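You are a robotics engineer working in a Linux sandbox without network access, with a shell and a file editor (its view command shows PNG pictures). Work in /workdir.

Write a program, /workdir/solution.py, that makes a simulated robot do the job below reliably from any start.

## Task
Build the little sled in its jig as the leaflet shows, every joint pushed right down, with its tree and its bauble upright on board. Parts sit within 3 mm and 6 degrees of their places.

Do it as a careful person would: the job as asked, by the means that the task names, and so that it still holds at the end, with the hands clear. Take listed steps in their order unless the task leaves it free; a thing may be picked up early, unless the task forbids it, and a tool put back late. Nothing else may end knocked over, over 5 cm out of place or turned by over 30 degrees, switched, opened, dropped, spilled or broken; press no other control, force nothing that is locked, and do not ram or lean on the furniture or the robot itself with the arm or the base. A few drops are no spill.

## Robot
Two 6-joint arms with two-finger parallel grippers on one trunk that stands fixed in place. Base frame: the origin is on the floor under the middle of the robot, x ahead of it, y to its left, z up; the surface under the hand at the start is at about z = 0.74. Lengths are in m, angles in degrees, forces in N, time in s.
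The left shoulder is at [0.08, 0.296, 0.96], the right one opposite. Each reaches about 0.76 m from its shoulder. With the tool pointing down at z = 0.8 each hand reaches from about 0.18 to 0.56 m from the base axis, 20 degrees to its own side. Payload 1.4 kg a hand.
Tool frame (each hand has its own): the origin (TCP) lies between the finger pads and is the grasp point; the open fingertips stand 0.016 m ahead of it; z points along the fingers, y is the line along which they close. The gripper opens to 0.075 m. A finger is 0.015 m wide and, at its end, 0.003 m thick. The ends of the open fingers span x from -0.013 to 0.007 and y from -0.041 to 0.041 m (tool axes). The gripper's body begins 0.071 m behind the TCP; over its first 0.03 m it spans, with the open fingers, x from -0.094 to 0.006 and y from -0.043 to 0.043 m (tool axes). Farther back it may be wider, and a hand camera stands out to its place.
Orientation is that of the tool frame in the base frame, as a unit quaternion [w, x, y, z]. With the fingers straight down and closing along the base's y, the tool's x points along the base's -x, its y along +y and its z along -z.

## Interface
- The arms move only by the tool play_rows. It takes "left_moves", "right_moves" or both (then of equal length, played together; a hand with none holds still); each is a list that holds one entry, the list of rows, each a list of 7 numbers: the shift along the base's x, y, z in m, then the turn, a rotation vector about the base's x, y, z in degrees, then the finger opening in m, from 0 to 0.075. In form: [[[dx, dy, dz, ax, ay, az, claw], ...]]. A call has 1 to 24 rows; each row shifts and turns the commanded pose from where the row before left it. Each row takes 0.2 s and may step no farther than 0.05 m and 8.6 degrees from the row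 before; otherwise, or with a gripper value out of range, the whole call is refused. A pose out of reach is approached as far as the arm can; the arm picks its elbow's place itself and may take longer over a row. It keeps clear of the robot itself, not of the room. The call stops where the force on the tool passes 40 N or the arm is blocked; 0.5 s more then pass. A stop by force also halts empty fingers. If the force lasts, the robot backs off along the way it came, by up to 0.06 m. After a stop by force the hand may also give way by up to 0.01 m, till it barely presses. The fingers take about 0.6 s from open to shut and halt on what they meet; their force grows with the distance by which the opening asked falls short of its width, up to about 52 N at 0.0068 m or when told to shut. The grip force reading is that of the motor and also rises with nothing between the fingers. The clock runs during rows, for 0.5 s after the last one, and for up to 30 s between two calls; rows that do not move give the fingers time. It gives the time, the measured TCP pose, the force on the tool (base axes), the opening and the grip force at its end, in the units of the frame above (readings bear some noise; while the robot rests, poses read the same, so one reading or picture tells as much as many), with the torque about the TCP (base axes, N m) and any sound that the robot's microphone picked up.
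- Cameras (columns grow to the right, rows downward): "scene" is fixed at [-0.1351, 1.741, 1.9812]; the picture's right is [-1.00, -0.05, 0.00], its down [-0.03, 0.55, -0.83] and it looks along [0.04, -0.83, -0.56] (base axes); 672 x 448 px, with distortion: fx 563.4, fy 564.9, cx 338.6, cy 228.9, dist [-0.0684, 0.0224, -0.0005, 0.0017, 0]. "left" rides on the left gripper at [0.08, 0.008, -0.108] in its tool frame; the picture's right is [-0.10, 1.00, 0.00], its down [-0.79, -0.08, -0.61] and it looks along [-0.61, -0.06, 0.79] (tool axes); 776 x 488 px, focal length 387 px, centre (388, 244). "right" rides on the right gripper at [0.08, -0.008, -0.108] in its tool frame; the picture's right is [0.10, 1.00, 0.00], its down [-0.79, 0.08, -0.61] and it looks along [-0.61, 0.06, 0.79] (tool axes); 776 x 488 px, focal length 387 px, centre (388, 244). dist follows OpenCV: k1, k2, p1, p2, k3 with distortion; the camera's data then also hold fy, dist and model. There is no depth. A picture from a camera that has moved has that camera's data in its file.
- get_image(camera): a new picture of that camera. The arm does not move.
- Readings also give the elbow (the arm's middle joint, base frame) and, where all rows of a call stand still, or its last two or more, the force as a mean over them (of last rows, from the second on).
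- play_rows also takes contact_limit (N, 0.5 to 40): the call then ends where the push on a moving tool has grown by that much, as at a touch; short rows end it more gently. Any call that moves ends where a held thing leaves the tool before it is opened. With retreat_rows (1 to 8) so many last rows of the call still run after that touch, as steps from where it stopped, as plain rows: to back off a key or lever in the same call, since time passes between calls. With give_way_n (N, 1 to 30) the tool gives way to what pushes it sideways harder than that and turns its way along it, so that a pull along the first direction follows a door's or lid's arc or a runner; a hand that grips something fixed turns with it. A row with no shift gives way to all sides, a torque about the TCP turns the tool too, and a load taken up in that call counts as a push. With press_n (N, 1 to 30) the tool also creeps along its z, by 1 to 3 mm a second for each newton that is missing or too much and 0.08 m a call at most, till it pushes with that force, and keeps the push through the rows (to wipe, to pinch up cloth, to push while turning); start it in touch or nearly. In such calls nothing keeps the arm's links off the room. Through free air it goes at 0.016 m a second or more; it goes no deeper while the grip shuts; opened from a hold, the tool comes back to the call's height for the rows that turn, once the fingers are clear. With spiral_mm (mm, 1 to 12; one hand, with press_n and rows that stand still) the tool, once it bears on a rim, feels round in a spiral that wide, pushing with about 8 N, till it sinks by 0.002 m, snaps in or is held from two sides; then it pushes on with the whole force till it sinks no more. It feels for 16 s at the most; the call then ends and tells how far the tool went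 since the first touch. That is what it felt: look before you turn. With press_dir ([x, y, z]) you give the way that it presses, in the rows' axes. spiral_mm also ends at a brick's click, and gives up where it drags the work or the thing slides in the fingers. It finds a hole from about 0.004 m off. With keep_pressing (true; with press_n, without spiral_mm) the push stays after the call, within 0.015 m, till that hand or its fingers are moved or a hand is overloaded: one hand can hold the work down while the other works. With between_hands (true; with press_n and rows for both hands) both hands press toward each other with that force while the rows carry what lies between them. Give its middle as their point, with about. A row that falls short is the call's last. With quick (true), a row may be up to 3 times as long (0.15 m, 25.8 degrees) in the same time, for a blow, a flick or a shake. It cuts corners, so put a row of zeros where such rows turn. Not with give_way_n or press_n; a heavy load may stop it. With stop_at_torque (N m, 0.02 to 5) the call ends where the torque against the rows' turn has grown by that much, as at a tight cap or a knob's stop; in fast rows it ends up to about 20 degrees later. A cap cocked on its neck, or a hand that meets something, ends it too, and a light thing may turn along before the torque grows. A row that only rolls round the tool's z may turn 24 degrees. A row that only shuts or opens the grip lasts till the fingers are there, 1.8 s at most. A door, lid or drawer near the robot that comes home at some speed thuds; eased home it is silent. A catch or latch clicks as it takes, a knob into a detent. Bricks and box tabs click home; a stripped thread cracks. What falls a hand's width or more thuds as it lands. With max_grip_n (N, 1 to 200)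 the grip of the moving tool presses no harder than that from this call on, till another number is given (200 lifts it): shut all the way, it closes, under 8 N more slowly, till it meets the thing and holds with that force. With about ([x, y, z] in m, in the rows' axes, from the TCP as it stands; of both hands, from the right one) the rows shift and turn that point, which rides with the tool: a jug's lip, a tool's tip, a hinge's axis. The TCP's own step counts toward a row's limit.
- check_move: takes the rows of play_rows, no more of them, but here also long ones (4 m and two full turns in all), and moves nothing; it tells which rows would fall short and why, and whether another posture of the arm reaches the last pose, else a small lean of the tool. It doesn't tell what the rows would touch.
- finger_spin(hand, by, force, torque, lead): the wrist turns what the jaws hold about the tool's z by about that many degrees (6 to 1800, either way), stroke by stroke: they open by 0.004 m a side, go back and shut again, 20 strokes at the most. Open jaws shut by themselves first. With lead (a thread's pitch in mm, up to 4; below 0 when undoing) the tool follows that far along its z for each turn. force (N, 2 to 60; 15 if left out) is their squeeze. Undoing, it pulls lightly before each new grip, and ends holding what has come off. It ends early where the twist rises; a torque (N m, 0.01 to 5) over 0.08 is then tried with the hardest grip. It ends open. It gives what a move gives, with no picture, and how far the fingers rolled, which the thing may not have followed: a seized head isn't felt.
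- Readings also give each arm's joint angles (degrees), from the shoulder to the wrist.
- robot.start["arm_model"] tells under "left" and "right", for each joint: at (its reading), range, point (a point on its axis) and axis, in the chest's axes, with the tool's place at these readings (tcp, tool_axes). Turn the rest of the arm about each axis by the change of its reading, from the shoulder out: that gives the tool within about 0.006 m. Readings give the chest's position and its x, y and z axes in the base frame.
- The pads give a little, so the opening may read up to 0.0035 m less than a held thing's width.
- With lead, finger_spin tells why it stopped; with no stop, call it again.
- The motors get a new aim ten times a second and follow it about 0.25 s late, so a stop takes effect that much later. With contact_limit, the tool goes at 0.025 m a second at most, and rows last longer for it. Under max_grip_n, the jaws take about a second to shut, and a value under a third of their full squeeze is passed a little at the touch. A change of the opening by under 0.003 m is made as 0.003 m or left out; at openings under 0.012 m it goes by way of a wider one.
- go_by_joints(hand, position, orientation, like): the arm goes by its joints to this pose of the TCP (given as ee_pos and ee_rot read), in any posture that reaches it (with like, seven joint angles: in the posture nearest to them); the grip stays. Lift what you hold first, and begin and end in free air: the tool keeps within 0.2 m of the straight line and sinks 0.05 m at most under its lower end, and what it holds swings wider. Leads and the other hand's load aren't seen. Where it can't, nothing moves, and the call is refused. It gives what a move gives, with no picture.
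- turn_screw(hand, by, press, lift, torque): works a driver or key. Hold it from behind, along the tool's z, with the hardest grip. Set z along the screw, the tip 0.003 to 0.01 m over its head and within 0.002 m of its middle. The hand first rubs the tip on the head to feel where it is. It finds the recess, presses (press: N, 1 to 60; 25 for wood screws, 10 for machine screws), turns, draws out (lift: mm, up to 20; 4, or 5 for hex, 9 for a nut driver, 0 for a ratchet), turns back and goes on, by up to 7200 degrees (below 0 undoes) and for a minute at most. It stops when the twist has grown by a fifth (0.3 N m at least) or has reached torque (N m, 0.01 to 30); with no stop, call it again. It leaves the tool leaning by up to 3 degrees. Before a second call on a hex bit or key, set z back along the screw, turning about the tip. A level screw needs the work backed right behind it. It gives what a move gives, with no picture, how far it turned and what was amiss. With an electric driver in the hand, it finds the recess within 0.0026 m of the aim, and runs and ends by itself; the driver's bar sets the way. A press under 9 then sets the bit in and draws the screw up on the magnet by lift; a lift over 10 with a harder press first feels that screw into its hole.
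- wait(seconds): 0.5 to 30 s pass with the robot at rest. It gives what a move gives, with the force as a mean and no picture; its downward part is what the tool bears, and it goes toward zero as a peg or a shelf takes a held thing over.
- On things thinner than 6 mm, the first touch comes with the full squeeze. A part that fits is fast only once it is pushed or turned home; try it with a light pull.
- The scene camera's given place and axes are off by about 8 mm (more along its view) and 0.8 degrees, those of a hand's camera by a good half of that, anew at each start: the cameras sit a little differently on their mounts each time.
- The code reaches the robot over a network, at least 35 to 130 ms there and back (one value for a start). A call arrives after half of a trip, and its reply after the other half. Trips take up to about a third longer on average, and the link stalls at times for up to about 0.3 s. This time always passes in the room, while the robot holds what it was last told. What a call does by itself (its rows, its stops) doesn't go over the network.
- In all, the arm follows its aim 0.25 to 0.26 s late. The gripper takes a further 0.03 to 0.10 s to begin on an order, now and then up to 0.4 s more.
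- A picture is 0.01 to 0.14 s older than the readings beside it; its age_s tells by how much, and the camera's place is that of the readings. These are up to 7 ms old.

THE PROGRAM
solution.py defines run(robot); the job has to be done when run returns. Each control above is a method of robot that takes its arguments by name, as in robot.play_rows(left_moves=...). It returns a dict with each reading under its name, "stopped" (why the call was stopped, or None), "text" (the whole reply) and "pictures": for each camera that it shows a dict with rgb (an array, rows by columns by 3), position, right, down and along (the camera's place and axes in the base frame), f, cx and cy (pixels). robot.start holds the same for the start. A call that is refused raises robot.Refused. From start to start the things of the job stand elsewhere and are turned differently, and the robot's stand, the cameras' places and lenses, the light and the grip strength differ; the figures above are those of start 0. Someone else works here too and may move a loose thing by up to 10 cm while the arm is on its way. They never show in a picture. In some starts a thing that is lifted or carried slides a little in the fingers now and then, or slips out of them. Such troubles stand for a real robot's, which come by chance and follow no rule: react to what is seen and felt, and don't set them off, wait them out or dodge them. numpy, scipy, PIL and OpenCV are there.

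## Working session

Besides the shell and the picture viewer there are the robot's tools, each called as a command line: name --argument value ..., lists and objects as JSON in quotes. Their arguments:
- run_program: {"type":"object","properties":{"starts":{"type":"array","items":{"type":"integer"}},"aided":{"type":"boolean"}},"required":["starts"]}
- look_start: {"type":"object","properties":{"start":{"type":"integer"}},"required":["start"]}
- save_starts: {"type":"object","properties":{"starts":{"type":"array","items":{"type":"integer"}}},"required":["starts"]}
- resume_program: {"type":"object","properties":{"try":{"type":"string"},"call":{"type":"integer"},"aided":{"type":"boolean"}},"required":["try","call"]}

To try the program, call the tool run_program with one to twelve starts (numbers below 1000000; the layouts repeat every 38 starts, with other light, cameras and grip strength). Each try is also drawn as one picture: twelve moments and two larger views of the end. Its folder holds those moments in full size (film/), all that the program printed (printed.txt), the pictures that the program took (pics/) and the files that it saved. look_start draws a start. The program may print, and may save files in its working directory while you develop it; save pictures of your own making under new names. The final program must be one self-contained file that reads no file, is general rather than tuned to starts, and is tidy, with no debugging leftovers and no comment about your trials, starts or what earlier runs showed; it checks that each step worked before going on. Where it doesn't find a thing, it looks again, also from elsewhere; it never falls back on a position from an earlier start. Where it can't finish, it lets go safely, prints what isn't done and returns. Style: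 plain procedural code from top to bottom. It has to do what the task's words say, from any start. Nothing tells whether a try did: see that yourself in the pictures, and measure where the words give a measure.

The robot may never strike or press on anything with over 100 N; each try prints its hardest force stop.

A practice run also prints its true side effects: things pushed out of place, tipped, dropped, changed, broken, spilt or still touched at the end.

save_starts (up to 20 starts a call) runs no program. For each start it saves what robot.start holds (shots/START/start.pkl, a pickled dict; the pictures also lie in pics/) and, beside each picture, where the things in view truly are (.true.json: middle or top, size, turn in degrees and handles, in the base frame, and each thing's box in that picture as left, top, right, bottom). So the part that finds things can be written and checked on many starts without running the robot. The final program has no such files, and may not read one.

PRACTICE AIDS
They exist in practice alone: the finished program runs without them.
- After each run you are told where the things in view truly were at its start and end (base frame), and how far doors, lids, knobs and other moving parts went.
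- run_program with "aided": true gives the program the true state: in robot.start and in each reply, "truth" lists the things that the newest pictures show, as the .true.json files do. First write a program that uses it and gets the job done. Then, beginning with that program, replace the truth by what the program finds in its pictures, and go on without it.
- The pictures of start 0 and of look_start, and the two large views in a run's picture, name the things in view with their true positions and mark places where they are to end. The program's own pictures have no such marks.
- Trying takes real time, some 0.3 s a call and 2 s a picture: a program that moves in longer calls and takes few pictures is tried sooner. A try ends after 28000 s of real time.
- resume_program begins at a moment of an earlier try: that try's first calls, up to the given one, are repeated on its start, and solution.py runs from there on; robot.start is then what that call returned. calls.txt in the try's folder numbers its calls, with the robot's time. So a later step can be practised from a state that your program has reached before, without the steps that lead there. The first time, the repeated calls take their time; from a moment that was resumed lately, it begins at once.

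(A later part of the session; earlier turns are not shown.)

```bash
cd /workdir; cat src/p9_job.py; cat dev/aid.py; cat exp/e8.py
```

```text
# ---------------------------------------------------------------- the job

STEPS = [("runner", at(0, -GAUGE, 8)), ("runner", at(0, GAUGE, 8)), ("bearer", at(POST, 0, 38)), ("bearer", at(-POST, 0, 38)),
         ("wide slat", at(0, 0, 60)), ("narrow slat", at(0, -PEG, 60)), ("narrow slat", at(0, PEG, 60)),
         ("backrest", at(BACK_POST, 0, 38)), ("tow bar", at(FORK, 0, 64)), ("tree", at(TREE_HOLE, 0, 56)),
         ("bauble", at(BAUBLE_HOLE, 0, 86))]
CARRIED_BY = {"bearer": ("runner", Y * GAUGE), "backrest": ("runner", Y * GAUGE), "tow bar": ("runner", Y * GAUGE),
              "wide slat": ("bearer", X * POST), "narrow slat": ("bearer", X * POST),
              "tree": ("wide slat", X * 10), "bauble": ("wide slat", X * 10)}


def drift_of(kind, place):
    """How the joints for a part stand off their drawn places, as a level move of the world."""
    if kind not in CARRIED_BY:
        return at(-2.5)
    carrier, half = CARRIED_BY[kind]
    joints, moved = place[:3, 3] + UP * 0.01 + np.array([half, -half]) * MM, []
    for joint in joints:
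        name = min((n for n in STATE["built"] if THINGS[n]["kind"] == carrier), key=lambda n: norm(STATE["built"][n][:3, 3] - joint))
        drawn = nearest_twin(carrier, STATE["built"][name], THINGS[name]["T"])
        moved.append(apply(THINGS[name]["T"] @ inv(drawn), joint))
    R = turn(z=np.clip(heading(moved[0] - moved[1]) - heading(half), -0.7, 0.7))
    return pose((np.mean(moved, 0) - R @ joints.mean(0)) * (1, 1, 0) - X * 2.3 * MM * (kind == "bearer" and len(STATE["built"]) == 2), R)


def drawn_place(name):
    return nearest_twin(THINGS[name]["kind"], STATE["built"][name], THINGS[name]["T"])


def shun(kind, move, dislike):
    """Adds a cost to the grasps that are like one that failed."""
    grasps, failed = grasps_of(kind)[0], twins(kind, at()) @ move["grasp"]
    like = ((grasps[:, :3, 2] @ failed[:, :3, 2].T > 0.97) & (grasps[:, :3, 1] @ failed[:, :3, 1].T > 0.9)
            & (cdist(grasps[:, :3, 3], failed[:, :3, 3]) < 0.015)).any(1)
    dislike.reshape(2, -1)[HANDS.index(move["hand"])] += 5 * like


def goals_for(kind, place):
    return [(place, 0)] + [(place @ pose(R=turn(y=a)), 3.5 - 0.35 * a) for a in (-5, -10, -15, -20) if kind == "backrest"]


def make_way(name):
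    """Moves a loose part that keeps the fingers from this one. Returns whether there was one to move."""
    loose = [n for n in THINGS if THINGS[n]["kind"] in PARTS and n != name and n not in STATE["built"]]
    loose.sort(key=lambda n: norm(THINGS[n]["T"][:3, 3] - THINGS[name]["T"][:3, 3]))
    return any(grasp_cost(name, n) < grasp_cost(name) - 1 and move_aside(n) for n in loose[:3])


def move_aside(name):
    return bring(name, THINGS[name]["kind"], dict(STEPS)[THINGS[name]["kind"]], aside=True)


def bring(name, kind, place, aside=False):
    """Brings a part into its place, or only aside, whatever happens to it on the way. Returns whether it got there."""
    dislike, match = np.zeros(2 * len(grasps_of(kind)[0])), MATCH[kind]
    if name not in THINGS:
        search(name, kind, place[:3, 3])
    for _ in range(9):
        astray = name in THINGS and norm(THINGS[name]["T"][:3, 3] - place[:3, 3]) > 5 * MM
        if kind == "bauble" and astray and search(name, kind, THINGS[name]["T"][:3, 3]):
            note("cap", mm(twist_of(THINGS[name]["T"])))
            if THINGS[name]["T"][2, 2] > np.cos(np.radians(5)) and THINGS[name]["T"][2, 3] < 0.05:
                THINGS[name]["T"] = pose(THINGS[name]["T"][:3, 3])
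        move = name in THINGS and plan_move(name, goals_for(kind, place), dislike, False if aside else None)
        note(name, "plan", move and (move["hand"], move["final"], "%.1f" % move["cost"], "%.0f" % (move["width"] / MM)), move and mm(twist_of(move["to"] @ move["grasp"] @ pose(R=DOWNWARD))))
        if not move and name in THINGS and not aside and make_way(name):
            continue
        if not move:
            return False
        hand, goal_now = move["hand"], lambda: (drift_of(kind, place) if move["final"] else at()) @ move["to"]
        trouble = grasp(name, move, match) or lift(hand) or put(name, move, goal_now)
        if trouble == "not in":
            note("TROUBLE", trouble)
            trouble = put(name, move, goal_now)
        if not trouble and (aside or move["final"]):
            STATE["built"].update({} if aside else {name: place})
            return True
        if trouble: note("TROUBLE", trouble)
        if trouble and ARMS[hand]["holds"] and holding(hand):
            shun(kind, move, dislike)
            set_aside(hand, name, move["from"])
        if ARMS[hand]["holds"] and holding(hand):
            return False
        if ARMS[hand]["holds"] or trouble in ("moved", "missed"):
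            last = place_of(name) if ARMS[hand]["holds"] else move["from"]
            ARMS[hand]["holds"] = None
            if search(name, kind, apply(last, middle_of(kind))):
                match -= 0.1 * alike(kind, THINGS[name]["T"], move["from"], 3 * MM)
            note("SEARCH", name in THINGS and mm(gap(last, THINGS[name]["T"])))
        if trouble in ("no way", "blocked", "missed"):
            shun(kind, move, dislike)
    return False


def inspect():
    """Measures the sled. Returns the built parts that are not seen in their places, and those that don't sit right."""
    shares, gone, amiss = observe(HANDS, UP * 0.05, {}, WIDE[1:]), [], []
    if "bauble" in STATE["built"]:
        find_cap(STATE["latest"], 30)
        shares["bauble"] = colour_score(SHAPES["bauble"], THINGS["bauble"]["T"][None], STATE["latest"], 100)[0]
    for name in STATE["built"]:
        kind, T, drawn = THINGS[name]["kind"], THINGS[name]["T"], drawn_place(name)
        offset, half = gap(drawn, T), CARRIED_BY.get(kind, (None, X * 80))[1]
        height = offset[2] / MM + abs(turn(*offset[3:]) @ half)[2] * (kind != "bauble")
        astray = norm(apply(T, middle_of(kind)) - apply(drawn, middle_of(kind))) / MM * (kind != "bauble")
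        slant = np.degrees(np.arccos(min(T[:3, 2] @ drawn[:3, 2], 1))) * (kind != "tow bar")
        if kind == "bearer" and "wide slat" in STATE["built"]:
            continue
        if shares[name] < MATCH[kind] - 0.15:
            gone.append(name)
        elif height > (1.4 if kind == "tow bar" else 2.1) or astray > 2.4 or slant > (3.7 if kind == "bauble" else 4.5):
            amiss.append(name)
    note("sled", *["%s%s(%s|%.1f)" % (n[0], n[-1], " ".join("%.1f" % x for x in mm(gap(drawn_place(n), THINGS[n]["T"]))), shares[n]) for n in STATE["built"]])
    note_truth()
    if gone or amiss: note("FAULT", gone, amiss)
    return gone, amiss


def look_over_sled():
    """Puts the hands where they see the sled from either side."""
    for hand, side in zip(HANDS, (-35, 35)):
        other, middle = other_than(hand), UP * 0.05
        busy = arm_balls(other, posture_for(other, parking_pose(other)) if hand == HANDS[0] else None)
        bearing = heading(middle - apply(STATE["base"], SHOULDERS[hand])) + side / 2
        set_fingers(hand, CLAW_ROOM)
        any(travel(hand, T, hand == HANDS[0]) for T in islice(viewpoints(hand, middle, bearing, 42, busy), 3))


def press_again(name):
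    """Takes hold of a built part where it is and drives it home."""
    place = STATE["built"].pop(name)
    move = not (name == "backrest" and poke_home(name, place)) and plan_move(name, [(place, 0)], 0, True)
    note(name, "again", move and (move["hand"], "%.1f" % move["cost"]))
    if move and not grasp(name, move, 0):
        grip = ARMS[move["hand"]]["T"]
        seat(move["hand"], watch(move["hand"], place[:3, 3], [grip, shifted(grip, UP * HOVER)]), name, move["to"])
    STATE["built"][name] = place


def came_off(name):
    """Looks for a built part that is not seen in its place. Returns whether it lies somewhere else."""
    drawn, thing, place = drawn_place(name), THINGS.pop(name), STATE["built"].pop(name)
    kind, views = thing["kind"], [study(view) for view in STATE["latest"]]
    if not enter(name, kind, guess_among(name, kind, views, drawn[None], 4 * MM, 1, spread(3, 3, 4, 5), spread(3, 3))):
        search(name, kind, place[:3, 3])
    away = not alike(kind, THINGS.setdefault(name, thing)["T"], drawn, 0.015)
    STATE["built"].update({} if away else {name: place})
    return away


def mend(closely):
    """Checks the sled and puts right what is wrong with it. Returns the parts that stay wrong."""
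    if not closely and not any(inspect()):
        return []
    for tries_left in range(2 + 2 * closely, -1, -1):
        look_over_sled()
        gone, amiss = inspect()
        keep("sled %d %d" % (len(STATE["built"]), tries_left))
        if not gone + amiss or not tries_left:
            return gone + amiss
        kinds = {THINGS[name]["kind"]: name for name in STATE["built"]}
        carriers = [CARRIED_BY[kind][0] for kind in kinds if kind in CARRIED_BY]
        name = (gone + amiss)[0]
        kind, place = THINGS[name]["kind"], STATE["built"][name]
        if name in gone and kind not in carriers and came_off(name) or kind == "bauble":
            STATE["built"].pop(name, None)
            if not bring(name, kind, place):
                return [name]
        elif kind in carriers and kind != "wide slat":
            press_again(kinds.get("wide slat", kinds["bearer"]))
        else:
            press_again(name)


def hemmed_in():
    """The parts that the growing sled would put out of reach."""
    steps = [(name, place) for name, (_, place) in zip((n for kind in PARTS for n in names_of(kind)), STEPS) if name in THINGS]
    before, names = {name: (THINGS[name]["T"], grasp_cost(name)) for name, _ in steps}, []
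    for name, place in steps:
        names += [name] * bool(grasp_cost(name) > before[name][1] + MOVE_COST)
        THINGS[name]["T"] = place
    for name, (T, _) in before.items():
        THINGS[name]["T"] = T
    return names


def build():
    """Goes through the leaflet's steps. Returns what is left undone."""
    for name in hemmed_in() if not STATE["built"] else ():
        move_aside(name)
    for number, (kind, place) in enumerate(STEPS):
        if number < len(STATE["built"]): continue
        left = [name for name in names_of(kind) if name not in STATE["built"]]
        left.sort(key=lambda name: norm(THINGS[name]["T"][:3, 3] - place[:3, 3]) if name in THINGS else np.inf)
        if not bring(left[0], kind, place):
            return [f"{kind} not fitted" for kind, _ in STEPS[number:]]
        keep(left[0] + " end")
        wrong = mend(number == len(STEPS) - 1)
        if len(STATE["built"]) <= number:
            return [f"{name} came off" for name in wrong] + [f"{kind} not fitted" for kind, _ in STEPS[number + 1:]]
    return [f"{name} does not sit right" for name in wrong]


def clear_hands():
    for hand in HANDS:
        if ARMS[hand]["holds"]:
            glide(hand, shifted(ARMS[hand]["T"], -UP * 0.25), contact_limit=8)
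            let_go(hand)
    for hand in HANDS:
        travel(hand, parking_pose(hand))


def run(robot):
    set_up(robot)
    try:
        undone = build() if survey() else ["the jig was not found, so nothing is built"]
    except robot.Refused as refusal:
        undone = [f"a move was refused ({refusal})"] + [f"{kind} not fitted" for kind, _ in STEPS[len(STATE["built"]):]]
    clear_hands()
    print("Not done: " + "; ".join(undone) if undone else "The sled is built.")

# ================= development aids (not in the final program)
import pickle, time
LOG = []
np.set_printoptions(suppress=True, linewidth=170)
def mm(v): v=np.array(v,float); return np.r_[v[:3]*1000, v[3:]].round(2)
class Rec:
    def __init__(s, r): s.r = r; s.start = r.start; s.Refused = r.Refused; s.n = 0; s.truth = {}; LOG.append(dict(call='start', r={k: v for k, v in r.start.items() if k != 'pictures'}))
    def __getattr__(s, name):
        f = getattr(s.r, name)
        def g(**kw):
            r = f(**kw); s.n += 1
            LOG.append(dict(call=name, kw=kw, n=s.n, r={k: v for k, v in r.items() if k != 'pictures'}))
            if 'truth' in r: s.last_truth = r['truth']
            return r
        return g
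def dump(): pickle.dump(LOG, open('log.pkl', 'wb')); open('notes.txt', 'w').write('\n'.join(NOTES) + '\n')
NOTES = []
def note(*a):
    f = lambda x: '[' + ' '.join('%.1f' % v for v in x) + ']' if isinstance(x, np.ndarray) else '%.3g' % x if isinstance(x, float) else str(x)
    NOTES.append('%d ' % getattr(STATE.get('robot'), 'n', 0) + ' '.join(map(f, a)))
KIND = {'sled runner': ('runner', (-12.9, 0, 33.6)), 'cross bearer': ('bearer', (0, 0, 16)), 'backrest': ('backrest', (0, 0, 40)), 'narrow slat': ('narrow slat', (0, 0, 3)),
        'wide slat': ('wide slat', (0, 0, 3)), 'tow bar': ('tow bar', (0, 0, 0)), 'small bauble': ('bauble', (0, 0, 9.5)), 'mini yarn tree': ('tree', (0, 0, 37.5)), 'slotted rack': ('rack', (0, 0, 5.5))}
def truth_poses(truth):
    out = []
    for t in (truth['things'] if isinstance(truth, dict) else truth):
        if t['name'] in KIND:
            kind, c = KIND[t['name']]
            out.append((kind, pose(t['centre'], turn(z=t['yaw'] + 90)) @ at(*-np.array(c, float)), t))
    return out
def aided_world(robot):
    P = truth_poses(robot.start['truth'])
    back = [T for k, T, t in P if k == 'backrest'][0]
    J = back @ at(-52.9, -261, -4)
    STATE['base'] = inv(J)
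    take_readings(robot.start)
    add_thing('jig', 'jig', np.eye(4), spread(0, 0))
    count = {}
    for k, T, t in P:
        count[k] = count.get(k, 0) + 1
        name = k + (' %d' % count[k] if k in ('runner', 'bearer', 'narrow slat') else '')
        add_thing(name, k, STATE['base'] @ T, spread(3, 1, 0.5, 0.5))
def overlay(view, name=None, names=None, crop=None, zoom=1):
    im = np.ascontiguousarray(np.clip(view['rgb'][..., ::-1] * 1.25, 0, 255).astype('u1'))
    im = cv2.resize(im, None, fx=zoom, fy=zoom, interpolation=cv2.INTER_CUBIC)
    C = inv(camera_of(view))
    scene = {n: (t['shape'], C @ place_of(n)) for n, t in THINGS.items()}
    for n in (names or scene):
        P, _, _ = visible_edges(view, *scene[n], [scene[m] for m in scene if m != n])
        for u, v in (pixels(view, P) + .5) * zoom: im[int(v), int(u)] = (0, 255, 0) if not THINGS[n]['hand'] else (255, 255, 0)
    P, _, _ = visible_edges(view, finger_shape(view['width']), inv(ARMS[view['hand']]['camera']), masked=False)
    for u, v in (pixels(view, P) + .5) * zoom: im[int(v), int(u)] = (0, 255, 255)
    if crop: im = im[crop[1] * zoom:crop[3] * zoom, crop[0] * zoom:crop[2] * zoom]
    im = im[::-1, ::-1]
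    if name: cv2.imwrite(name, im)
    return im
DOWN = np.diag([-1.0, 1, -1])
def tool(x, y, z, yaw=0, pitch=0, roll=0): return pose(np.array([x, y, z]) * MM, turn(z=yaw) @ turn(y=-pitch) @ turn(x=roll) @ DOWN)
def snap():
    LOG.append(dict(call='snap', arms={h: dict(a) for h, a in ARMS.items()}, base=STATE['base'], things={n: {k: v for k, v in t.items() if k != 'shape'} for n, t in THINGS.items()}, state={'built': dict(STATE.get('built', {}))}))
_look = look
def look(hand):
    snap(); v = _look(hand); LOG.append(dict(call='view', view={k: x for k, x in v.items() if k not in ('smooth', 'plain', 'free', 'rgb')}, jpg=cv2.imencode('.jpg', v['rgb'], [cv2.IMWRITE_JPEG_QUALITY, 96])[1])); return v
def view_pose(h, target, az, el, dist, off=19):
    d = turn(z=az) @ turn(y=el) @ np.array([1., 0, 0])
    R = turn(z=az) @ turn(y=-(90 - el + off - 37.6)) @ DOWN
    return pose(np.array(target) * MM - d * dist * MM - R @ ARMS[h]['camera'][:3, 3], R)
def run_dir(run):
    import glob
    return sorted(glob.glob('/workdir/runs/' + ('%03d_*' % run if isinstance(run, int) else '%03d_start%d' % run)))[0]
def resume(robot, run, index=-1):
    import glob
    L = pickle.load(open(run_dir(run) + '/log.pkl', 'rb'))
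    if index > 0: L = L[:[i for i, e in enumerate(L) if e.get('n') == index + 1][0]]; index = -1
    s = [e for e in L if e['call'] == 'snap'][index]
    SHAPES.update(make_shapes()); STATE.update(robot=robot, base=s['base']); STATE.update(s.get('state', {}))
    ARMS.update({h: dict(a) for h, a in s['arms'].items()})
    for n, t in s['things'].items(): THINGS[n] = {**t, 'shape': SHAPES[t['kind']]}
    for e in L[max(i for i, e in enumerate(L) if e is s):]:
        for h in HANDS:
            for row in e.get('kw', {}).get(h + '_moves', [[]])[0]:
                A = ARMS[h]['aim']; ARMS[h]['aim'] = pose(A[:3, 3] + row[:3], turn(*row[3:6]) @ A[:3, :3]); ARMS[h]['claw'] = row[6]
    take_readings(robot.wait(seconds=0.5))
def run(robot):
    robot = Rec(robot)
    try: go(robot)
    finally: snap(); dump()

def keep(tag):
    snap()
    cv2.imwrite(tag.replace(' ', '_') + '.jpg', np.hstack([overlay(v) for v in STATE['latest']]))

def frame_state(hands, point, name, tag):
    arm = ARMS[THINGS[name]['hand'] or 'left']
    keepb = (arm['bias'].copy(), arm['covariance'].copy(), arm['T'].copy())
    arm['covariance'] = arm['covariance'] + np.diag(np.r_[[0.001 ** 2] * 3, np.zeros(24)])
    d = {n: spread(1.5, 2) for n in STATE['built']}
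    if THINGS[name]['hand']: d[name] = IN_HAND / 2
    observe(hands, point, d, WIDE[1:])
    out = []
    for n in sorted(set(STATE['built']) | {name}):
        T = place_of(n); k = THINGS[n]['kind']
        P = STATE['built'].get(n, STATE.get('place'))
        e = mm(gap(nearest_twin(k, P, T), T)).round(1); out.append('%s%s(%s)' % (n[0], n[-1], ' '.join('%.1f' % x for x in e[:6])))
    print('    ', tag, ' '.join(out))
    arm['bias'], arm['covariance'], arm['T'] = keepb

def resume_any(robot, options):
    """options: (run, start, global call). Picks the one whose last readings match."""
    r = robot.wait(seconds=0.5); best = None
    for run, start, n in options:
        L = pickle.load(open(run_dir((run, start)) + '/log.pkl', 'rb'))
        cut = [i for i, e in enumerate(L) if e.get('n') == n][0]
        while cut + 1 < len(L) and L[cut + 1]['call'] in ('view',): cut += 1
        nxt = [e for e in L[cut + 1:] if e['call'] == 'snap']
        L = L[:cut + 1]
        last = [e for e in L if 'left_ee_pos' in e.get('r', {})][-1]['r']
        d = sum(norm(np.subtract(last[h + '_ee_pos'], r[h + '_ee_pos'])) for h in HANDS)
        if best is None or d < best[0]: best = (d, L, n, (run, start), nxt)
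    d, L, n, key, nxt = best
    s = [e for e in L if e['call'] == 'snap'][-1]
    SHAPES.update(make_shapes()); STATE.update(robot=robot, base=s['base']); STATE.update(s.get('state', {}))
    ARMS.update({h: dict(a) for h, a in s['arms'].items()})
    for name, t in s['things'].items(): THINGS[name] = {**t, 'shape': SHAPES[t['kind']]}
    for e in L[max(i for i, e in enumerate(L) if e is s):]:
        for h in HANDS:
            for row in e.get('kw', {}).get(h + '_moves', [[]])[0]:
                A = ARMS[h]['aim']; ARMS[h]['aim'] = pose(A[:3, 3] + row[:3], turn(*row[3:6]) @ A[:3, :3]); ARMS[h]['claw'] = row[6]
    take_readings(r); robot.n = n + 1
    root = L[0].get('root', key); LOG[0]['root'] = root
    STATE['views'] = old_views(root); STATE['covered'] = covered_ground(STATE['views'])
    print('resumed', key, n, 'miss %.4f' % d)
def old_views(run, count=14):
    import glob
    L = pickle.load(open(run_dir(run) + '/log.pkl', 'rb')); out = []
    for e in [e for e in L if e['call'] == 'view'][:count]:
        v = dict(e['view']); v['rgb'] = cv2.imdecode(e['jpg'], 1); v.update(softened(v['rgb'])); mask_fingers(v); out.append(expect(v))
    return out
def note_truth():
    t = getattr(STATE.get('robot'), '__dict__', {}).get('last_truth')
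    if not t: return
    out = []
    for kind, T, x in truth_poses(t):
        J = inv(STATE['base']); B = STATE['base'] if abs(heading(J[:, 0])) > 3 else pose(-(np.round((J[:3, 3] - (0.02, 0.03, 0)) / 0.05) * 0.05 + (0.02, 0.03, 0)))
        c = apply(B, x['centre']); c[2] = x['centre'][2] - TABLE
        for k, place in STEPS:
            d = (c - apply(place, np.array(KIND[x['name']][1]) * MM)) / MM
            if k == kind and norm(d) < 25: out.append('%s(%.1f %.1f %.1f|%s)' % (kind[0] + kind[-1], *d, x.get('tilt')))
    note('true', *out)
def go(robot):
    set_up(robot); STATE['built'] = {}; t0 = time.time()
    survey(); note('survey', round(time.time() - t0), 'jig', mm(twist_of(inv(STATE['base'])))[[0,1,5]], 'missing', [n for k in list(PARTS)+['leaflet','rack','slat rest','ornament rack'] for n in names_of(k) if n not in THINGS])
    left = build(); clear_hands()
    note('FIN', left, round(time.time() - t0))
```

```bash
cd /workdir; cp -r src src_v16; cat src/p1_shapes.py src/p2_vision.py
```

```text
"""Builds the little sled in its jig, in the order of the leaflet.

The hand cameras do all the measuring: the edges of known shapes are fitted to their pictures,
which places the hands, the loose parts and the part in the fingers relative to the jig.
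World frame: the origin is on the table under the sled's deck, x to the sled's rear, z up.
Lengths are in metres (shapes are drawn in millimetres), angles in degrees.
"""
import re
from itertools import islice, product

import cv2
import numpy as np
from scipy.linalg import block_diag
from scipy.optimize import least_squares
from scipy.spatial import cKDTree
from scipy.spatial.distance import cdist
from scipy.spatial.transform import Rotation

MM = 0.001
UP = np.array([0.0, 0.0, 1.0])


# ---------------------------------------------------------------- poses

def turn(x=0.0, y=0.0, z=0.0):
    """Rotation matrix for a rotation vector in degrees."""
    return Rotation.from_rotvec([x, y, z], degrees=True).as_matrix()


def turn_of(R):
    return Rotation.from_matrix(R).as_rotvec(degrees=True)


def pose(p=(0, 0, 0), R=np.eye(3)):
    T = np.eye(4)
    T[:3, :3], T[:3, 3] = R, p
    return T


def at(x=0.0, y=0.0, z=0.0, yaw=0.0):
    """Level pose from millimetres and degrees."""
    return pose(np.array([x, y, z]) * MM, turn(z=yaw))


def inv(T):
    return np.linalg.inv(T)


def apply(T, points):
    return np.asarray(points) @ T[:3, :3].T + T[:3, 3]


def twist(v):
    """Pose for a small shift (m) and turn (degrees)."""
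    return pose(v[:3], turn(*v[3:]))


def twist_of(T):
    return np.r_[T[:3, 3], turn_of(T[:3, :3])]


def shifted(T, shift):
    return pose(T[:3, 3] + shift, T[:3, :3])


def gap(A, B):
    """Shift and turn, in the outer axes, that take pose A to pose B."""
    return np.r_[B[:3, 3] - A[:3, 3], turn_of(B[:3, :3] @ A[:3, :3].T)]


def norm(v):
    return np.linalg.norm(v, axis=-1)


def unit(v):
    return v / (norm(v)[..., None] + 1e-12)


def heading(v):
    return np.degrees(np.arctan2(v[1], v[0]))


def spread(shift, angle, lift=None, tilt=None):
    """Standard deviations of a pose, from millimetres and degrees."""
    lift, tilt = shift if lift is None else lift, angle if tilt is None else tilt
    return np.array([shift * MM, shift * MM, lift * MM, tilt, tilt, angle]) + 1e-7


# ---------------------------------------------------------------- shapes
# A shape holds points on its edges, each with the edge's direction, the normals and finishes of
# its two faces and its kind, and a list of solids for occlusion and clearance.

BOARD, BOARD_SIDE, PLY, BURNT, RED, YARN, GOLD, BLACK, PAPER = range(9)
TONE = np.array([0.7, 0.4, 0.55, 0.25, 0.55, 0.55, 0.55, 0.2, 0.9])
RIDGE, GROOVE, SMOOTH = range(3)
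AXES = {"z": np.eye(3), "y": turn(x=90), "x": np.array([[0.0, 0, 1], [1, 0, 0], [0, 1, 0]])}
CELLS_PER_MM = 4


def arc(x, y, radius, start, end, count, radius_y=None):
    a = np.radians(np.linspace(start, end, count))
    return list(zip(x + radius * np.cos(a), y + (radius_y or radius) * np.sin(a)))


def disc(x, y, radius):
    return arc(x, y, radius, 0, 345, 24)


def rectangle(x, y, length, width, radius=0):
    corners = ((1, 1, 0), (-1, 1, 90), (-1, -1, 180), (1, -1, 270))
    return [point for sx, sy, a in corners
            for point in arc(x + sx * (length / 2 - radius), y + sy * (width / 2 - radius), radius, a, a + 90,
                             5 if radius else 1)]


def edge_rows(start, end, normal_a, normal_b, kind, finish_a, finish_b, step=2.0):
    start, end = np.array(start, float), np.array(end, float)
    count = int(norm(end - start) / step + 0.7)
    return [[*(start + (i + 0.5) / count * (end - start)), *unit(end - start), *normal_a, *normal_b,
             kind, finish_a, finish_b] for i in range(count)]


def make_shape(rows, solids=(), axis="z"):
    rows, A = np.array(rows).reshape(-1, 15), AXES[axis]
    return {"point": rows[:, :3] @ A.T * MM, "along": rows[:, 3:6] @ A.T, "a": rows[:, 6:9] @ A.T,
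            "b": rows[:, 9:12] @ A.T, "kind": rows[:, 12].astype(int), "finish": rows[:, 13:].astype(int),
            "solids": list(solids)}


def solid(rings, low, high, axis="z"):
    """An extruded outline with holes, as a map of the signed distance to that outline."""
    rings = [np.array(ring, float) for ring in rings]
    corner, far = rings[0].min(0) - 1, rings[0].max(0) + 1
    mask = np.zeros(((far - corner)[::-1] * CELLS_PER_MM + 2).astype(int), np.uint8)
    cv2.fillPoly(mask, [np.round((ring - corner) * CELLS_PER_MM * 16).astype(np.int32) for ring in rings], 1, shift=4)
    depth = cv2.distanceTransform(1 - mask, cv2.DIST_L2, 5) - cv2.distanceTransform(mask, cv2.DIST_L2, 5)
    return {"T": pose(R=AXES[axis]), "low": np.r_[corner, low] * MM, "high": np.r_[far, high] * MM,
            "depth": depth * (MM / CELLS_PER_MM)}


def prism(outline, low, high, axis, face, side, holes=(), ends=(0, 1), walls=True, filled=True):
    rows = []
    for index, ring in enumerate([outline, *holes]):
        P = np.array(ring, float)
        if (cv2.contourArea(P.astype(np.float32), True) > 0) == (index > 0):
            P = P[::-1]
        Q = np.roll(P, -1, 0)
        along = np.c_[unit(Q - P), np.zeros(len(P))]
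        out = np.cross(along, UP)
        for i in range(len(P)):
            for end in ends:
                z = (low, high)[end]
                rows += edge_rows([*P[i], z], [*Q[i], z], UP * (2 * end - 1), out[i], RIDGE, face, side)
            if walls:
                kind = SMOOTH if along[i] @ along[i - 1] > 0.85 else RIDGE if out[i - 1] @ along[i] < 0 else GROOVE
                rows += edge_rows([*P[i], low], [*P[i], high], out[i - 1], out[i], kind, side, side)
    return make_shape(rows, [solid([outline, *holes], low, high, axis)] if filled else [], axis)


def cone(low, high, radius_low, radius_high, finish, ends=(0, 1), slices=1):
    rows, ring = [], np.c_[arc(0, 0, 1, 0, 350, 36), np.zeros(36)]
    out = unit(unit(ring + np.roll(ring, -1, 0)) + UP * (radius_low - radius_high) / (high - low))
    rims = ring * radius_low + UP * low, ring * radius_high + UP * high
    for i in range(36):
        rows += edge_rows(rims[0][i], rims[1][i], out[i - 1], out[i], SMOOTH, finish, finish)
        for end in ends:
            rows += edge_rows(rims[end][i], rims[end][(i + 1) % 36], UP * (2 * end - 1), out[i], RIDGE, finish, finish,
                              step=1.5)
    z = np.linspace(low, high, slices + 1)
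    radii = np.interp((z[1:] + z[:-1]) / 2, (low, high), (radius_low, radius_high))
    return make_shape(rows, [solid([disc(0, 0, r)], z[i], z[i + 1]) for i, r in enumerate(radii)])


def joined(*shapes):
    shape = {key: np.concatenate([s[key] for s in shapes]) for key in shapes[0] if key != "solids"}
    return {**shape, "solids": [body for s in shapes for body in s["solids"]]}


def board(outline, height, holes=()):
    return joined(prism(outline, 0, height, "z", BOARD, BOARD_SIDE, holes, ends=(1,), walls=False),
                  prism(outline, 0, height, "z", BOARD_SIDE, PLY, ends=(0,), walls=False, filled=False))


def notch(middle, mouth, bottom):
    lip = mouth + 2.1 * np.sign(bottom - mouth)
    return [(middle + 6.2, mouth), (middle + 4.15, lip), (middle + 4.15, bottom),
            (middle - 4.15, bottom), (middle - 4.15, lip), (middle - 6.2, mouth)]


POST, BACK_POST, FORK, GAUGE, PEG = 52.5, 89.5, -115.5, 40.0, 42.0
TREE_HOLE, BAUBLE_HOLE, BALL = -28.0, 20.0, 22.5
FEET = [(55, 0), *notch(GAUGE, 0, 10), *notch(-GAUGE, 0, 10), (-55, 0)]


def runner_shape():
    outline = [(BACK_POST + 12.6, 0)]
    for x in (BACK_POST, POST, -POST):
        outline += [(x + 12.6, 12), (x + 12.6, 50), *notch(x, 50, 40), (x - 12.6, 50), (x - 16, 12)]
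    outline += arc(-65.5, 56, 44, -99, -166.5, 8)[:-1] + arc(FORK, 56, 12.5, -55, 70, 8)
    outline += [(FORK + 4.25, 52), (FORK - 4.25, 52)] + arc(FORK, 56, 12.5, 110, 245, 8)
    return prism(outline + arc(-65.5, 56, 56, -168, -90, 11)[1:], -4, 4, "y", PLY, BURNT)


def bearer_shape():
    pegs = [joined(prism(rectangle(0, y, 8, 8), 22, 29.5, "z", PLY, PLY, ends=()),
                   prism(rectangle(0, y, 5.5, 5.5), 29.5, 32, "z", PLY, PLY, ends=(1,), walls=False))
            for y in (-PEG, 0, PEG)]
    return joined(prism(FEET + [(-55, 22), (55, 22)], -4, 4, "x", PLY, BURNT), *pegs)


def slat_shape(width, finish, holes=()):
    holes = [rectangle(-POST, 0, 8.3, 8.3), rectangle(POST, 0, 8.3, 8.3), *holes]
    return prism(rectangle(0, 0, 155, width, 4.4), 0, 6, "z", finish, BURNT, holes)


def tow_bar_shape():
    ends = [joined(prism(disc(0, 0, 3.9), *sorted((s * 34, s * 46)), "y", PLY, PLY, ends=()),
                   prism(rectangle(0, 0, 15.8, 15.8), *sorted((s * 46, s * 58)), "y", RED, RED)) for s in (-1, 1)]
    return joined(prism(disc(0, 0, 6.6), -33.7, 33.7, "y", RED, RED), *ends)


def bauble_shape():
    """The origin is the middle of the ball. Its outline depends on the view and is added later; the rim
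    mirrors the room, so the ball looks a little smaller than it is."""
    shape = cone(21.5, 30, 6.3, 6.3, GOLD, ends=(1,))
    for z in np.arange(-BALL, BALL, 5):
        shape["solids"].append(solid([disc(0, 0, np.sqrt(BALL ** 2 - (z + 2.5) ** 2) - 0.8)], z, z + 5))
    shape["solids"].append(solid([disc(0, 0, 1.5)], 30, 41))
    return {**shape, "ball": 0.965 * BALL * MM}


def jig_shape():
    slots = [rectangle(3.8, y, 197.2, 8.2) for y in (-GAUGE, GAUGE)]
    arrow = [(-86, 0), (-66, -17.5), (-66, -6), (-50, -6), (-50, 6), (-66, 6), (-66, 17.5)]
    return joined(board(rectangle(-3, 0, 246.1, 136.2, 5), 16, slots),
                  prism(arrow, 16, 16.1, "z", BURNT, BOARD, ends=(1,), walls=False, filled=False))


def rack_shape():
    slots = [rectangle(x, 42, 9.4, 111.8) for x in (65, -15, -85)] + [rectangle(6.5, y, 197.5, 9.4) for y in (-85, -40)]
    return board(rectangle(0, 0, 241, 211, 5), 11, slots)


def slat_rest_shape():
    rails = [prism(rectangle(x, 0, 8, 170), 4, 13, "z", BOARD, BOARD_SIDE, ends=(1,)) for x in (-39, 39)]
    return joined(board(rectangle(0, 0, 130, 170), 4), *rails)


def leaflet_shape():
    """The leaflet leans back on its stand; the origin is the middle of its foot."""
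    corners, face = [(0, -210, 4), (0, 210, 4), (150, 210, 265), (150, -210, 265)], unit(np.array([-261.0, 0, 150]))
    rows = [row for a, b in zip(corners, corners[1:] + corners[:1])
            for row in edge_rows(a, b, face, unit(np.cross(np.subtract(b, a), face)), RIDGE, PAPER, PAPER, 8)]
    return make_shape(rows, [solid([[(-2, 0), (150, 265), (190, 0)]], -210, 210, "y")])


def make_shapes():
    return {
        "leaflet": leaflet_shape(),
        "jig": jig_shape(), "rack": rack_shape(), "slat rest": slat_rest_shape(),
        "ornament rack": board(rectangle(0, 0, 58, 138, 4), 16, [disc(0, 38, 12), disc(0, -40, 4)]),
        "runner": runner_shape(), "bearer": bearer_shape(),
        "wide slat": slat_shape(32, PLY, [disc(TREE_HOLE, 0, 3.2), disc(BAUBLE_HOLE, 0, 10.3)]),
        "narrow slat": slat_shape(20, RED),
        "backrest": prism(FEET + arc(0, 49.6, 55, 180, 0, 25, 30.4), -4, 4, "x", RED, BURNT),
        "tow bar": tow_bar_shape(),
        "tree": joined(cone(0, 10, 3, 3, PLY, ends=(0,)), cone(10, 22, 10.5, 10.5, BURNT, ends=(0,)),
                       cone(22, 75, 14, 3.2, YARN, slices=6)),
        "bauble": bauble_shape(),
    }


def depth_at(body, xy):
    cell = ((xy - body["low"][:2]) * (CELLS_PER_MM / MM) + 0.5).astype(int)
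    rows, columns = body["depth"].shape
    return body["depth"][cell[..., 1].clip(0, rows - 1), cell[..., 0].clip(0, columns - 1)]


def bounds_of(shape):
    corners = np.array([body["T"][:3, :3] @ body[end] for body in shape["solids"] for end in ("low", "high")])
    return corners.min(0), corners.max(0)


def distance_to(shape, T, points, limit=0.04):
    """Signed distance from points to a shape at pose T, up to a limit."""
    result, local = np.full(len(points), limit), apply(inv(T), points)
    low, high = bounds_of(shape)
    near = np.flatnonzero(((local > low - limit) & (local < high + limit)).all(1))
    for body in shape["solids"] if len(near) else ():
        P = local[near] @ body["T"][:3, :3]
        beyond = np.maximum(body["low"] - P, P - body["high"])
        flat, outside = depth_at(body, P[:, :2]), norm(beyond[:, :2].clip(0))
        d = np.c_[np.where(outside > 0, np.hypot(flat, outside), flat), beyond[:, 2]]
        result[near] = np.minimum(result[near], norm(d.clip(0)) + d.max(1).clip(None, 0))
    return result


def hidden_by(shape, T, points):
    """Which points (camera frame) lie behind or inside a shape at pose T."""
    hidden, steps = np.zeros(len(points), bool), (np.arange(20) + 0.5) / 20
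    for body in shape["solids"]:
        M = inv(T @ body["T"])
        eye, ray = M[:3, 3], points @ M[:3, :3].T + 1e-12
        t0, t1 = (body["low"] + 0.15 * MM - eye) / ray, (body["high"] - 0.15 * MM - eye) / ray
        enter, leave = np.minimum(t0, t1).max(1).clip(0), np.maximum(t0, t1).min(1).clip(None, 0.998)
        k = np.flatnonzero((enter < leave) & ~hidden)
        if not len(k):
            continue
        t = enter[k, None] + (leave - enter)[k, None] * steps
        hidden[k] = (depth_at(body, eye[:2] + t[..., None] * ray[k, None, :2]) < -0.4 * MM).any(1)
    return hidden


# ---------------------------------------------------------------- what the program knows
# THINGS: name -> kind, world pose "T", its uncertainty "sd", and for a held thing "hand" and its
# pose "in_hand". ARMS: hand -> arm model, calibration, last readings and the grip's world pose "T".

SHAPES, THINGS, ARMS, STATE = {}, {}, {}, {}
HANDS = ("left", "right")


def other_than(hand):
    return HANDS[1 - HANDS.index(hand)]


def add_thing(name, kind, T, sd):
    THINGS[name] = {"kind": kind, "shape": SHAPES[kind], "T": T, "sd": sd, "hand": None}


def place_of(name):
    thing = THINGS[name]
    return ARMS[thing["hand"]]["T"] @ thing["in_hand"] if thing["hand"] else thing["T"]


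# ---------------------------------------------------------------- the gripper, in its own frame
# The origin lies between the pads, 16 mm behind the middle of the fingertips; the axes are the tool's.

FINGER_Z = np.array([16, 10.5, 2, -6, -14, -20.6, -27, -37.8, -47, -62])
FINGER_THICKNESS = np.array([2.8, 4.1, 5.55, 6.95, 8.85, 11.65, 14.2, 18.75, 22.85, 26])


def finger_back(z):
    return -5 - (16 - z) * 0.933


def finger_shape(width):
    """The fingers' edges that the hand's own camera sees against the background."""
    rows = []
    for s in (-1, 1):
        y, inward = s * width / MM / 2, np.array([0, -s, 0])
        rows += edge_rows((5, y, 16), (-5, y, 16), inward, UP, RIDGE, BLACK, BLACK, 1)
        rows += edge_rows((-5, y, 16), (finger_back(-4), y, -4), inward, (-0.73, 0, 0.68), RIDGE, BLACK, BLACK, 1)
        outer = np.c_[np.full(8, 5), y + s * FINGER_THICKNESS[:8], FINGER_Z[:8]]
        for a, b in zip(outer, outer[1:]):
            rows += edge_rows(a, b, (1, 0, 0), -inward, RIDGE, BLACK, BLACK, 1)
        rows += edge_rows((5, y, 16), outer[0], (1, 0, 0), UP, RIDGE, BLACK, BLACK, 0.5)
    return make_shape(rows)


def gripper_balls(width):
    """Centres and radii of balls that cover the fingers, the gripper's body and its camera."""
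    balls = []
    for z in (14.5, 11, 7, 2, -3, -9, -16, -24, -33, -43, -54):
        r = np.interp(-z, -FINGER_Z, FINGER_THICKNESS) / 2
        back = finger_back(z) + 0.4 * r - 2
        for x in np.linspace(7 - r, back, int((7 - r - back) / max(r * 1.3, 3.5)) + 2):
            balls += [(x, s * (width / MM / 2 + r), z, r) for s in (-1, 1)]
    reach = max(33, width / MM / 2 + 20)
    balls += [(x, y, z, 12) for x in np.linspace(-84, -4, 6) for y in np.linspace(-reach, reach, 7) for z in (-76, -92)]
    balls += [(-44, 0, z, 36) for z in (-115, -140, -165, -190)]
    balls += [(x, 0, -118, 9) for x in range(0, 80, 12)] + [(86, y, -117, 17) for y in (-16, 0, 16)]
    return np.array(balls) * MM


# ---------------------------------------------------------------- pictures

def pixels(view, points):
    return points[..., :2] / points[..., 2:].clip(0.005) * view["f"] + view["centre"]


def camera_of(view):
    """World pose of the camera; the view follows its arm's pose while that arm has not moved."""
    return view["T"] @ ARMS[view["hand"]]["camera"]


def mask_fingers(view, margin=4):
    to_camera, mask = inv(ARMS[view["hand"]]["camera"]), np.zeros(view["rgb"].shape[:2], np.uint8)
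    for s in (-1, 1):
        y = s * view["width"] / MM / 2
        for i in range(len(FINGER_Z) - 1):
            corners = [(x, y + s * t, FINGER_Z[k]) for k in (i, i + 1)
                       for x, t in ((5, 0), (5, FINGER_THICKNESS[k]), (finger_back(FINGER_Z[k]), min(FINGER_Z[k], 0) / 15))]
            uv = pixels(view, apply(to_camera, np.array(corners) * MM))
            cv2.fillConvexPoly(mask, cv2.convexHull(uv.round().astype(np.int32)), 1)
    base = pixels(view, apply(to_camera, np.array([(5, -70, -52), (5, 70, -52), (5, 70, -90), (5, -70, -90)]) * MM))
    cv2.fillConvexPoly(mask, base.round().astype(np.int32), 1)
    view["free"] = cv2.dilate(mask, np.ones((2 * margin + 1, 2 * margin + 1), np.uint8)) == 0


def softened(rgb):
    """A picture made ready for finding edges; and once more, without such fine lines as those of the tree's yarn."""
    plain = cv2.medianBlur(cv2.morphologyEx(rgb, cv2.MORPH_CLOSE, np.ones((5, 5))), 7)
    return {key: cv2.GaussianBlur(np.sqrt(picture.astype(np.float32) / 255), (0, 0), 0.7)
            for key, picture in (("smooth", rgb), ("plain", plain))}


def make_view(hand, picture):
    arm = ARMS[hand]
    view = {"hand": hand, "rgb": picture["rgb"], "f": picture["f"], "T": arm["T"], "width": arm["width"],
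            "centre": np.array([picture["cx"], picture["cy"]]) - 0.5, "joints": arm["joints"],
            "other": ARMS[other_than(hand)]["T"], **softened(picture["rgb"])}
    mask_fingers(view)
    return view


def ball_outline(radius, centre, count=90):
    """The rim of a ball (or of a stack of them) as a camera sees it: points, directions and outward normals."""
    centre, a = centre[..., None, :], np.linspace(0, 2 * np.pi, count, endpoint=False)[:, None]
    sight, ratio = unit(centre), (radius / norm(centre)[..., None]).clip(0, 0.9)
    u = unit(np.cross(sight, (0, 1, 0)))
    out = np.cos(a) * u + np.sin(a) * np.cross(sight, u)
    return centre - sight * radius * ratio + out * radius * np.sqrt(1 - ratio ** 2), np.cross(sight, out), out


def visible_edges(view, shape, T, blockers=(), masked=True):
    """The edge points in view of a shape at T (camera frame): points, picture normals, brighter side."""
    P, R = apply(T, shape["point"]), T[:3, :3]
    a, b, along = shape["a"] @ R.T, shape["b"] @ R.T, shape["along"] @ R.T
    sees_a, sees_b = (a * P).sum(1) < 0, (b * P).sum(1) < 0
    keep = np.choose(shape["kind"], [sees_a | sees_b, sees_a & sees_b, sees_a ^ sees_b])
    both, tone = sees_a & sees_b, TONE[shape["finish"]]
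    rise = np.where(both, tone[:, 1] - tone[:, 0], 0.47 - np.where(sees_a, tone[:, 0], tone[:, 1]))
    toward = np.where(both[:, None], b - a, a + b) * (np.sign(rise) * (abs(rise) > 0.15))[:, None]
    P, along, toward = P[keep], along[keep], toward[keep]
    if "ball" in shape:
        P, along, toward = ball_outline(shape["ball"], T[:3, 3])
    k = np.flatnonzero(P[:, 2] > 0.03)
    uv, size = pixels(view, P[k]), np.array(view["free"].shape[::-1])
    k = k[((uv > 3) & (uv < size - 4)).all(1)]
    if masked:
        uv = pixels(view, P[k]).round().astype(int)
        k = k[view["free"][uv[:, 1], uv[:, 0]]]
    for other, T_other in [(shape, T), *blockers]:
        k = k[~hidden_by(other, T_other, P[k])] if len(k) else k
    k = k[norm(np.cross(unit(P[k]), along[k])) > 0.25]
    P, uv = P[k], pixels(view, P[k])
    normal = unit(pixels(view, P + along[k] * MM) - uv)[:, ::-1] * (-1, 1)
    return P, normal, np.sign(((pixels(view, P + toward[k] * MM) - uv) * normal).sum(1))


def edge_peaks(picture, uv, normal, brighter, reach, keep=5):
    """Offsets (px) and strengths (0 to 1) of the strongest edges along each normal."""
    s, profile = np.arange(-reach - 1, reach + 1.1, 0.5), 0
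    for aside in (-1.5, 0, 1.5):
        q = (uv[:, None] + aside * normal[:, None, ::-1] * (1, -1) + s[:, None] * normal[:, None]).astype(np.float32)
        profile = profile + cv2.remap(picture, q[..., 0], q[..., 1], cv2.INTER_LINEAR, borderMode=cv2.BORDER_REPLICATE) / 3
    step = profile[:, 2:] - profile[:, :-2]
    slope = norm(step)
    before, here, after = slope[:, :-2], slope[:, 1:-1], slope[:, 2:]
    strength = ((here >= after) & (here > before)) * np.clip((here - 0.008) / 0.03, 0, 1)
    strength *= np.where(step[:, 1:-1, 0] * brighter[:, None] < 0, 0.15, 1)
    offset = s[2:-2] + 0.25 * ((before - after) / np.minimum(before - 2 * here + after, -1e-9)).clip(-1, 1)
    best = np.argsort(-strength * (1 + here), 1)[:, :keep]
    return np.take_along_axis(offset, best, 1), np.take_along_axis(strength, best, 1)


def pixel_rows(view, P, normal, frame):
    """How far each edge point moves along its normal per twist (m, degrees) of a frame (camera axes)."""
    g = np.c_[normal, -(normal * P[:, :2]).sum(1) / P[:, 2]] * (view["f"] / P[:, 2:])
    return np.c_[g @ frame[:3, :3], np.radians(np.cross(P - frame[:3, 3], g) @ frame[:3, :3])]


def solve_edges(rows, offset, strength, prior, so_far, widths):
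    """The twists that draw the edge points onto the peaks: step, inlier weights, information."""
    step = np.zeros(len(prior))
    for width in widths:
        pull = strength * np.exp(-0.5 * ((offset - (rows @ step)[:, None]) / width) ** 2)
        total = pull.sum(1)
        target, weight = (pull * offset).sum(1) / (total + 1e-12), total / (total + 0.15)
        weighted = rows.T * (weight / (8 * width ** 2))
        information = weighted @ rows
        step = np.linalg.solve(information + prior, weighted @ target - prior @ so_far)
    return step, np.minimum(total * 1.5, 1), information


WIDE = ((26, (12, 10, 8, 8)), (16, (7, 6, 5, 4)), (10, (4, 3, 2.5, 2)), (5, (1.5, 1.2, 1, 1)), (3, (1, 0.8, 0.8)))
NEAR, FINE = WIDE[2:], WIDE[3:]


def fit_camera_mount(hand, views):
    """Places the camera on its gripper from the outline of the fingers."""
    arm, so_far, prior = ARMS[hand], np.zeros(6), np.diag(spread(4, 0.4) ** -2)
    for reach, widths in WIDE[:1] + WIDE:
        rows, peaks, T = [], [], inv(arm["camera"])
        for view in views:
            P, normal, brighter = visible_edges(view, finger_shape(view["width"]), T, masked=False)
            rows.append(-pixel_rows(view, P, normal, np.eye(4)))
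            peaks.append(edge_peaks(view["smooth"], pixels(view, P), normal, brighter, reach))
        step, inlier, _ = solve_edges(np.vstack(rows), *np.concatenate(peaks, 1), prior, so_far, widths)
        arm["camera"], so_far = arm["camera"] @ twist(step), so_far + step
    for view in views:
        mask_fingers(view)
    return inlier.mean()


def edges_in_sight(view, name, places, grips):
    """The edge points of a thing that neither other things nor the other gripper hide."""
    to_camera, other = inv(camera_of(view)), other_than(view["hand"])
    scene = {n: (THINGS[n]["shape"], to_camera @ T) for n, T in places.items()}
    P, normal, brighter = visible_edges(view, *scene[name], [scene[n] for n in scene if n != name])
    k = ~behind_gripper(other, to_camera @ grips.get(other, view["other"]), P)
    return P[k], normal[k], brighter[k]


def fit(views, names, stages=NEAR):
    """Moves the views and the named things, within their uncertainties, till the edges match the
    pictures. Returns for each thing the share of its edge points that match, and their number."""
    column = [slice(6 * i, 6 * i + 6) for i in range(len(views) + len(names))]
    of_thing, of_hand = dict(zip(names, column[len(views):])), {v["hand"]: c for v, c in zip(views, column)}
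    prior = block_diag(*[inv(view["prior"]) for view in views], *[np.diag(THINGS[name]["sd"] ** -2) for name in names])
    so_far, result = np.zeros(len(prior)), {name: (0.0, 0) for name in names}
    for reach, widths in stages:
        rows, peaks, owners = [], [], []
        grips = {view["hand"]: view["T"] for view in views if view["joints"] is ARMS[view["hand"]]["joints"]}
        places = {name: grips.get(t["hand"], ARMS[t["hand"]]["T"]) @ t["in_hand"] if t["hand"] else t["T"]
                  for name, t in THINGS.items()}
        for (view, of_view), name in product(zip(views, column), names):
            P, normal, brighter = edges_in_sight(view, name, places, grips if view["hand"] in grips else {})
            if len(P) < 5:
                continue
            holder, to_camera, J = THINGS[name]["hand"], inv(camera_of(view)), np.zeros((len(P), len(prior)))
            frame = places[name] @ inv(THINGS[name]["in_hand"]) if holder else pose(places[name][:3, 3])
            J[:, of_thing[name]] = pixel_rows(view, P, normal, to_camera @ frame)
            if holder in of_hand:
                J[:, of_hand[holder]] = J[:, of_thing[name]]
            J[:, of_view] -= pixel_rows(view, P, normal, to_camera @ view["T"])
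            rows.append(J)
            peaks.append(edge_peaks(view["plain" if name == "tree" else "smooth"], pixels(view, P), normal, brighter, reach))
            owners += [name] * len(P)
        if not rows:
            return result
        step, inlier, information = solve_edges(np.vstack(rows), *np.concatenate(peaks, 1), prior, so_far, widths)
        so_far += step
        for view, of_view in zip(views, column):
            view["T"] = view["T"] @ twist(step[of_view])
        for name in names:
            thing, move = THINGS[name], twist(step[of_thing[name]])
            if thing["hand"]:
                thing["in_hand"] = move @ thing["in_hand"]
            else:
                thing["T"] = pose(thing["T"][:3, 3]) @ move @ pose(R=thing["T"][:3, :3])
    covariance = inv(information + prior)
    for view, of_view in zip(views, column):
        view["covariance"] = covariance[of_view, of_view]
    for name in names:
        mine = inlier[np.array(owners) == name]
        result[name] = (mine.mean() if len(mine) else 0.0, len(mine))
    return result


def behind_gripper(hand, T, points):
    """Which points (camera frame) the gripper at T hides."""
    balls = gripper_balls(ARMS[hand]["width"])
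    centres, distance = apply(T, balls[:, :3]), norm(points)[:, None]
    along = np.clip(unit(points) @ centres.T, 0, distance)
    miss = (centres ** 2).sum(1) - 2 * along * (unit(points) @ centres.T) + along ** 2
    return (miss < (balls[:, 3] + 1.2 * MM) ** 2).any(1)
```

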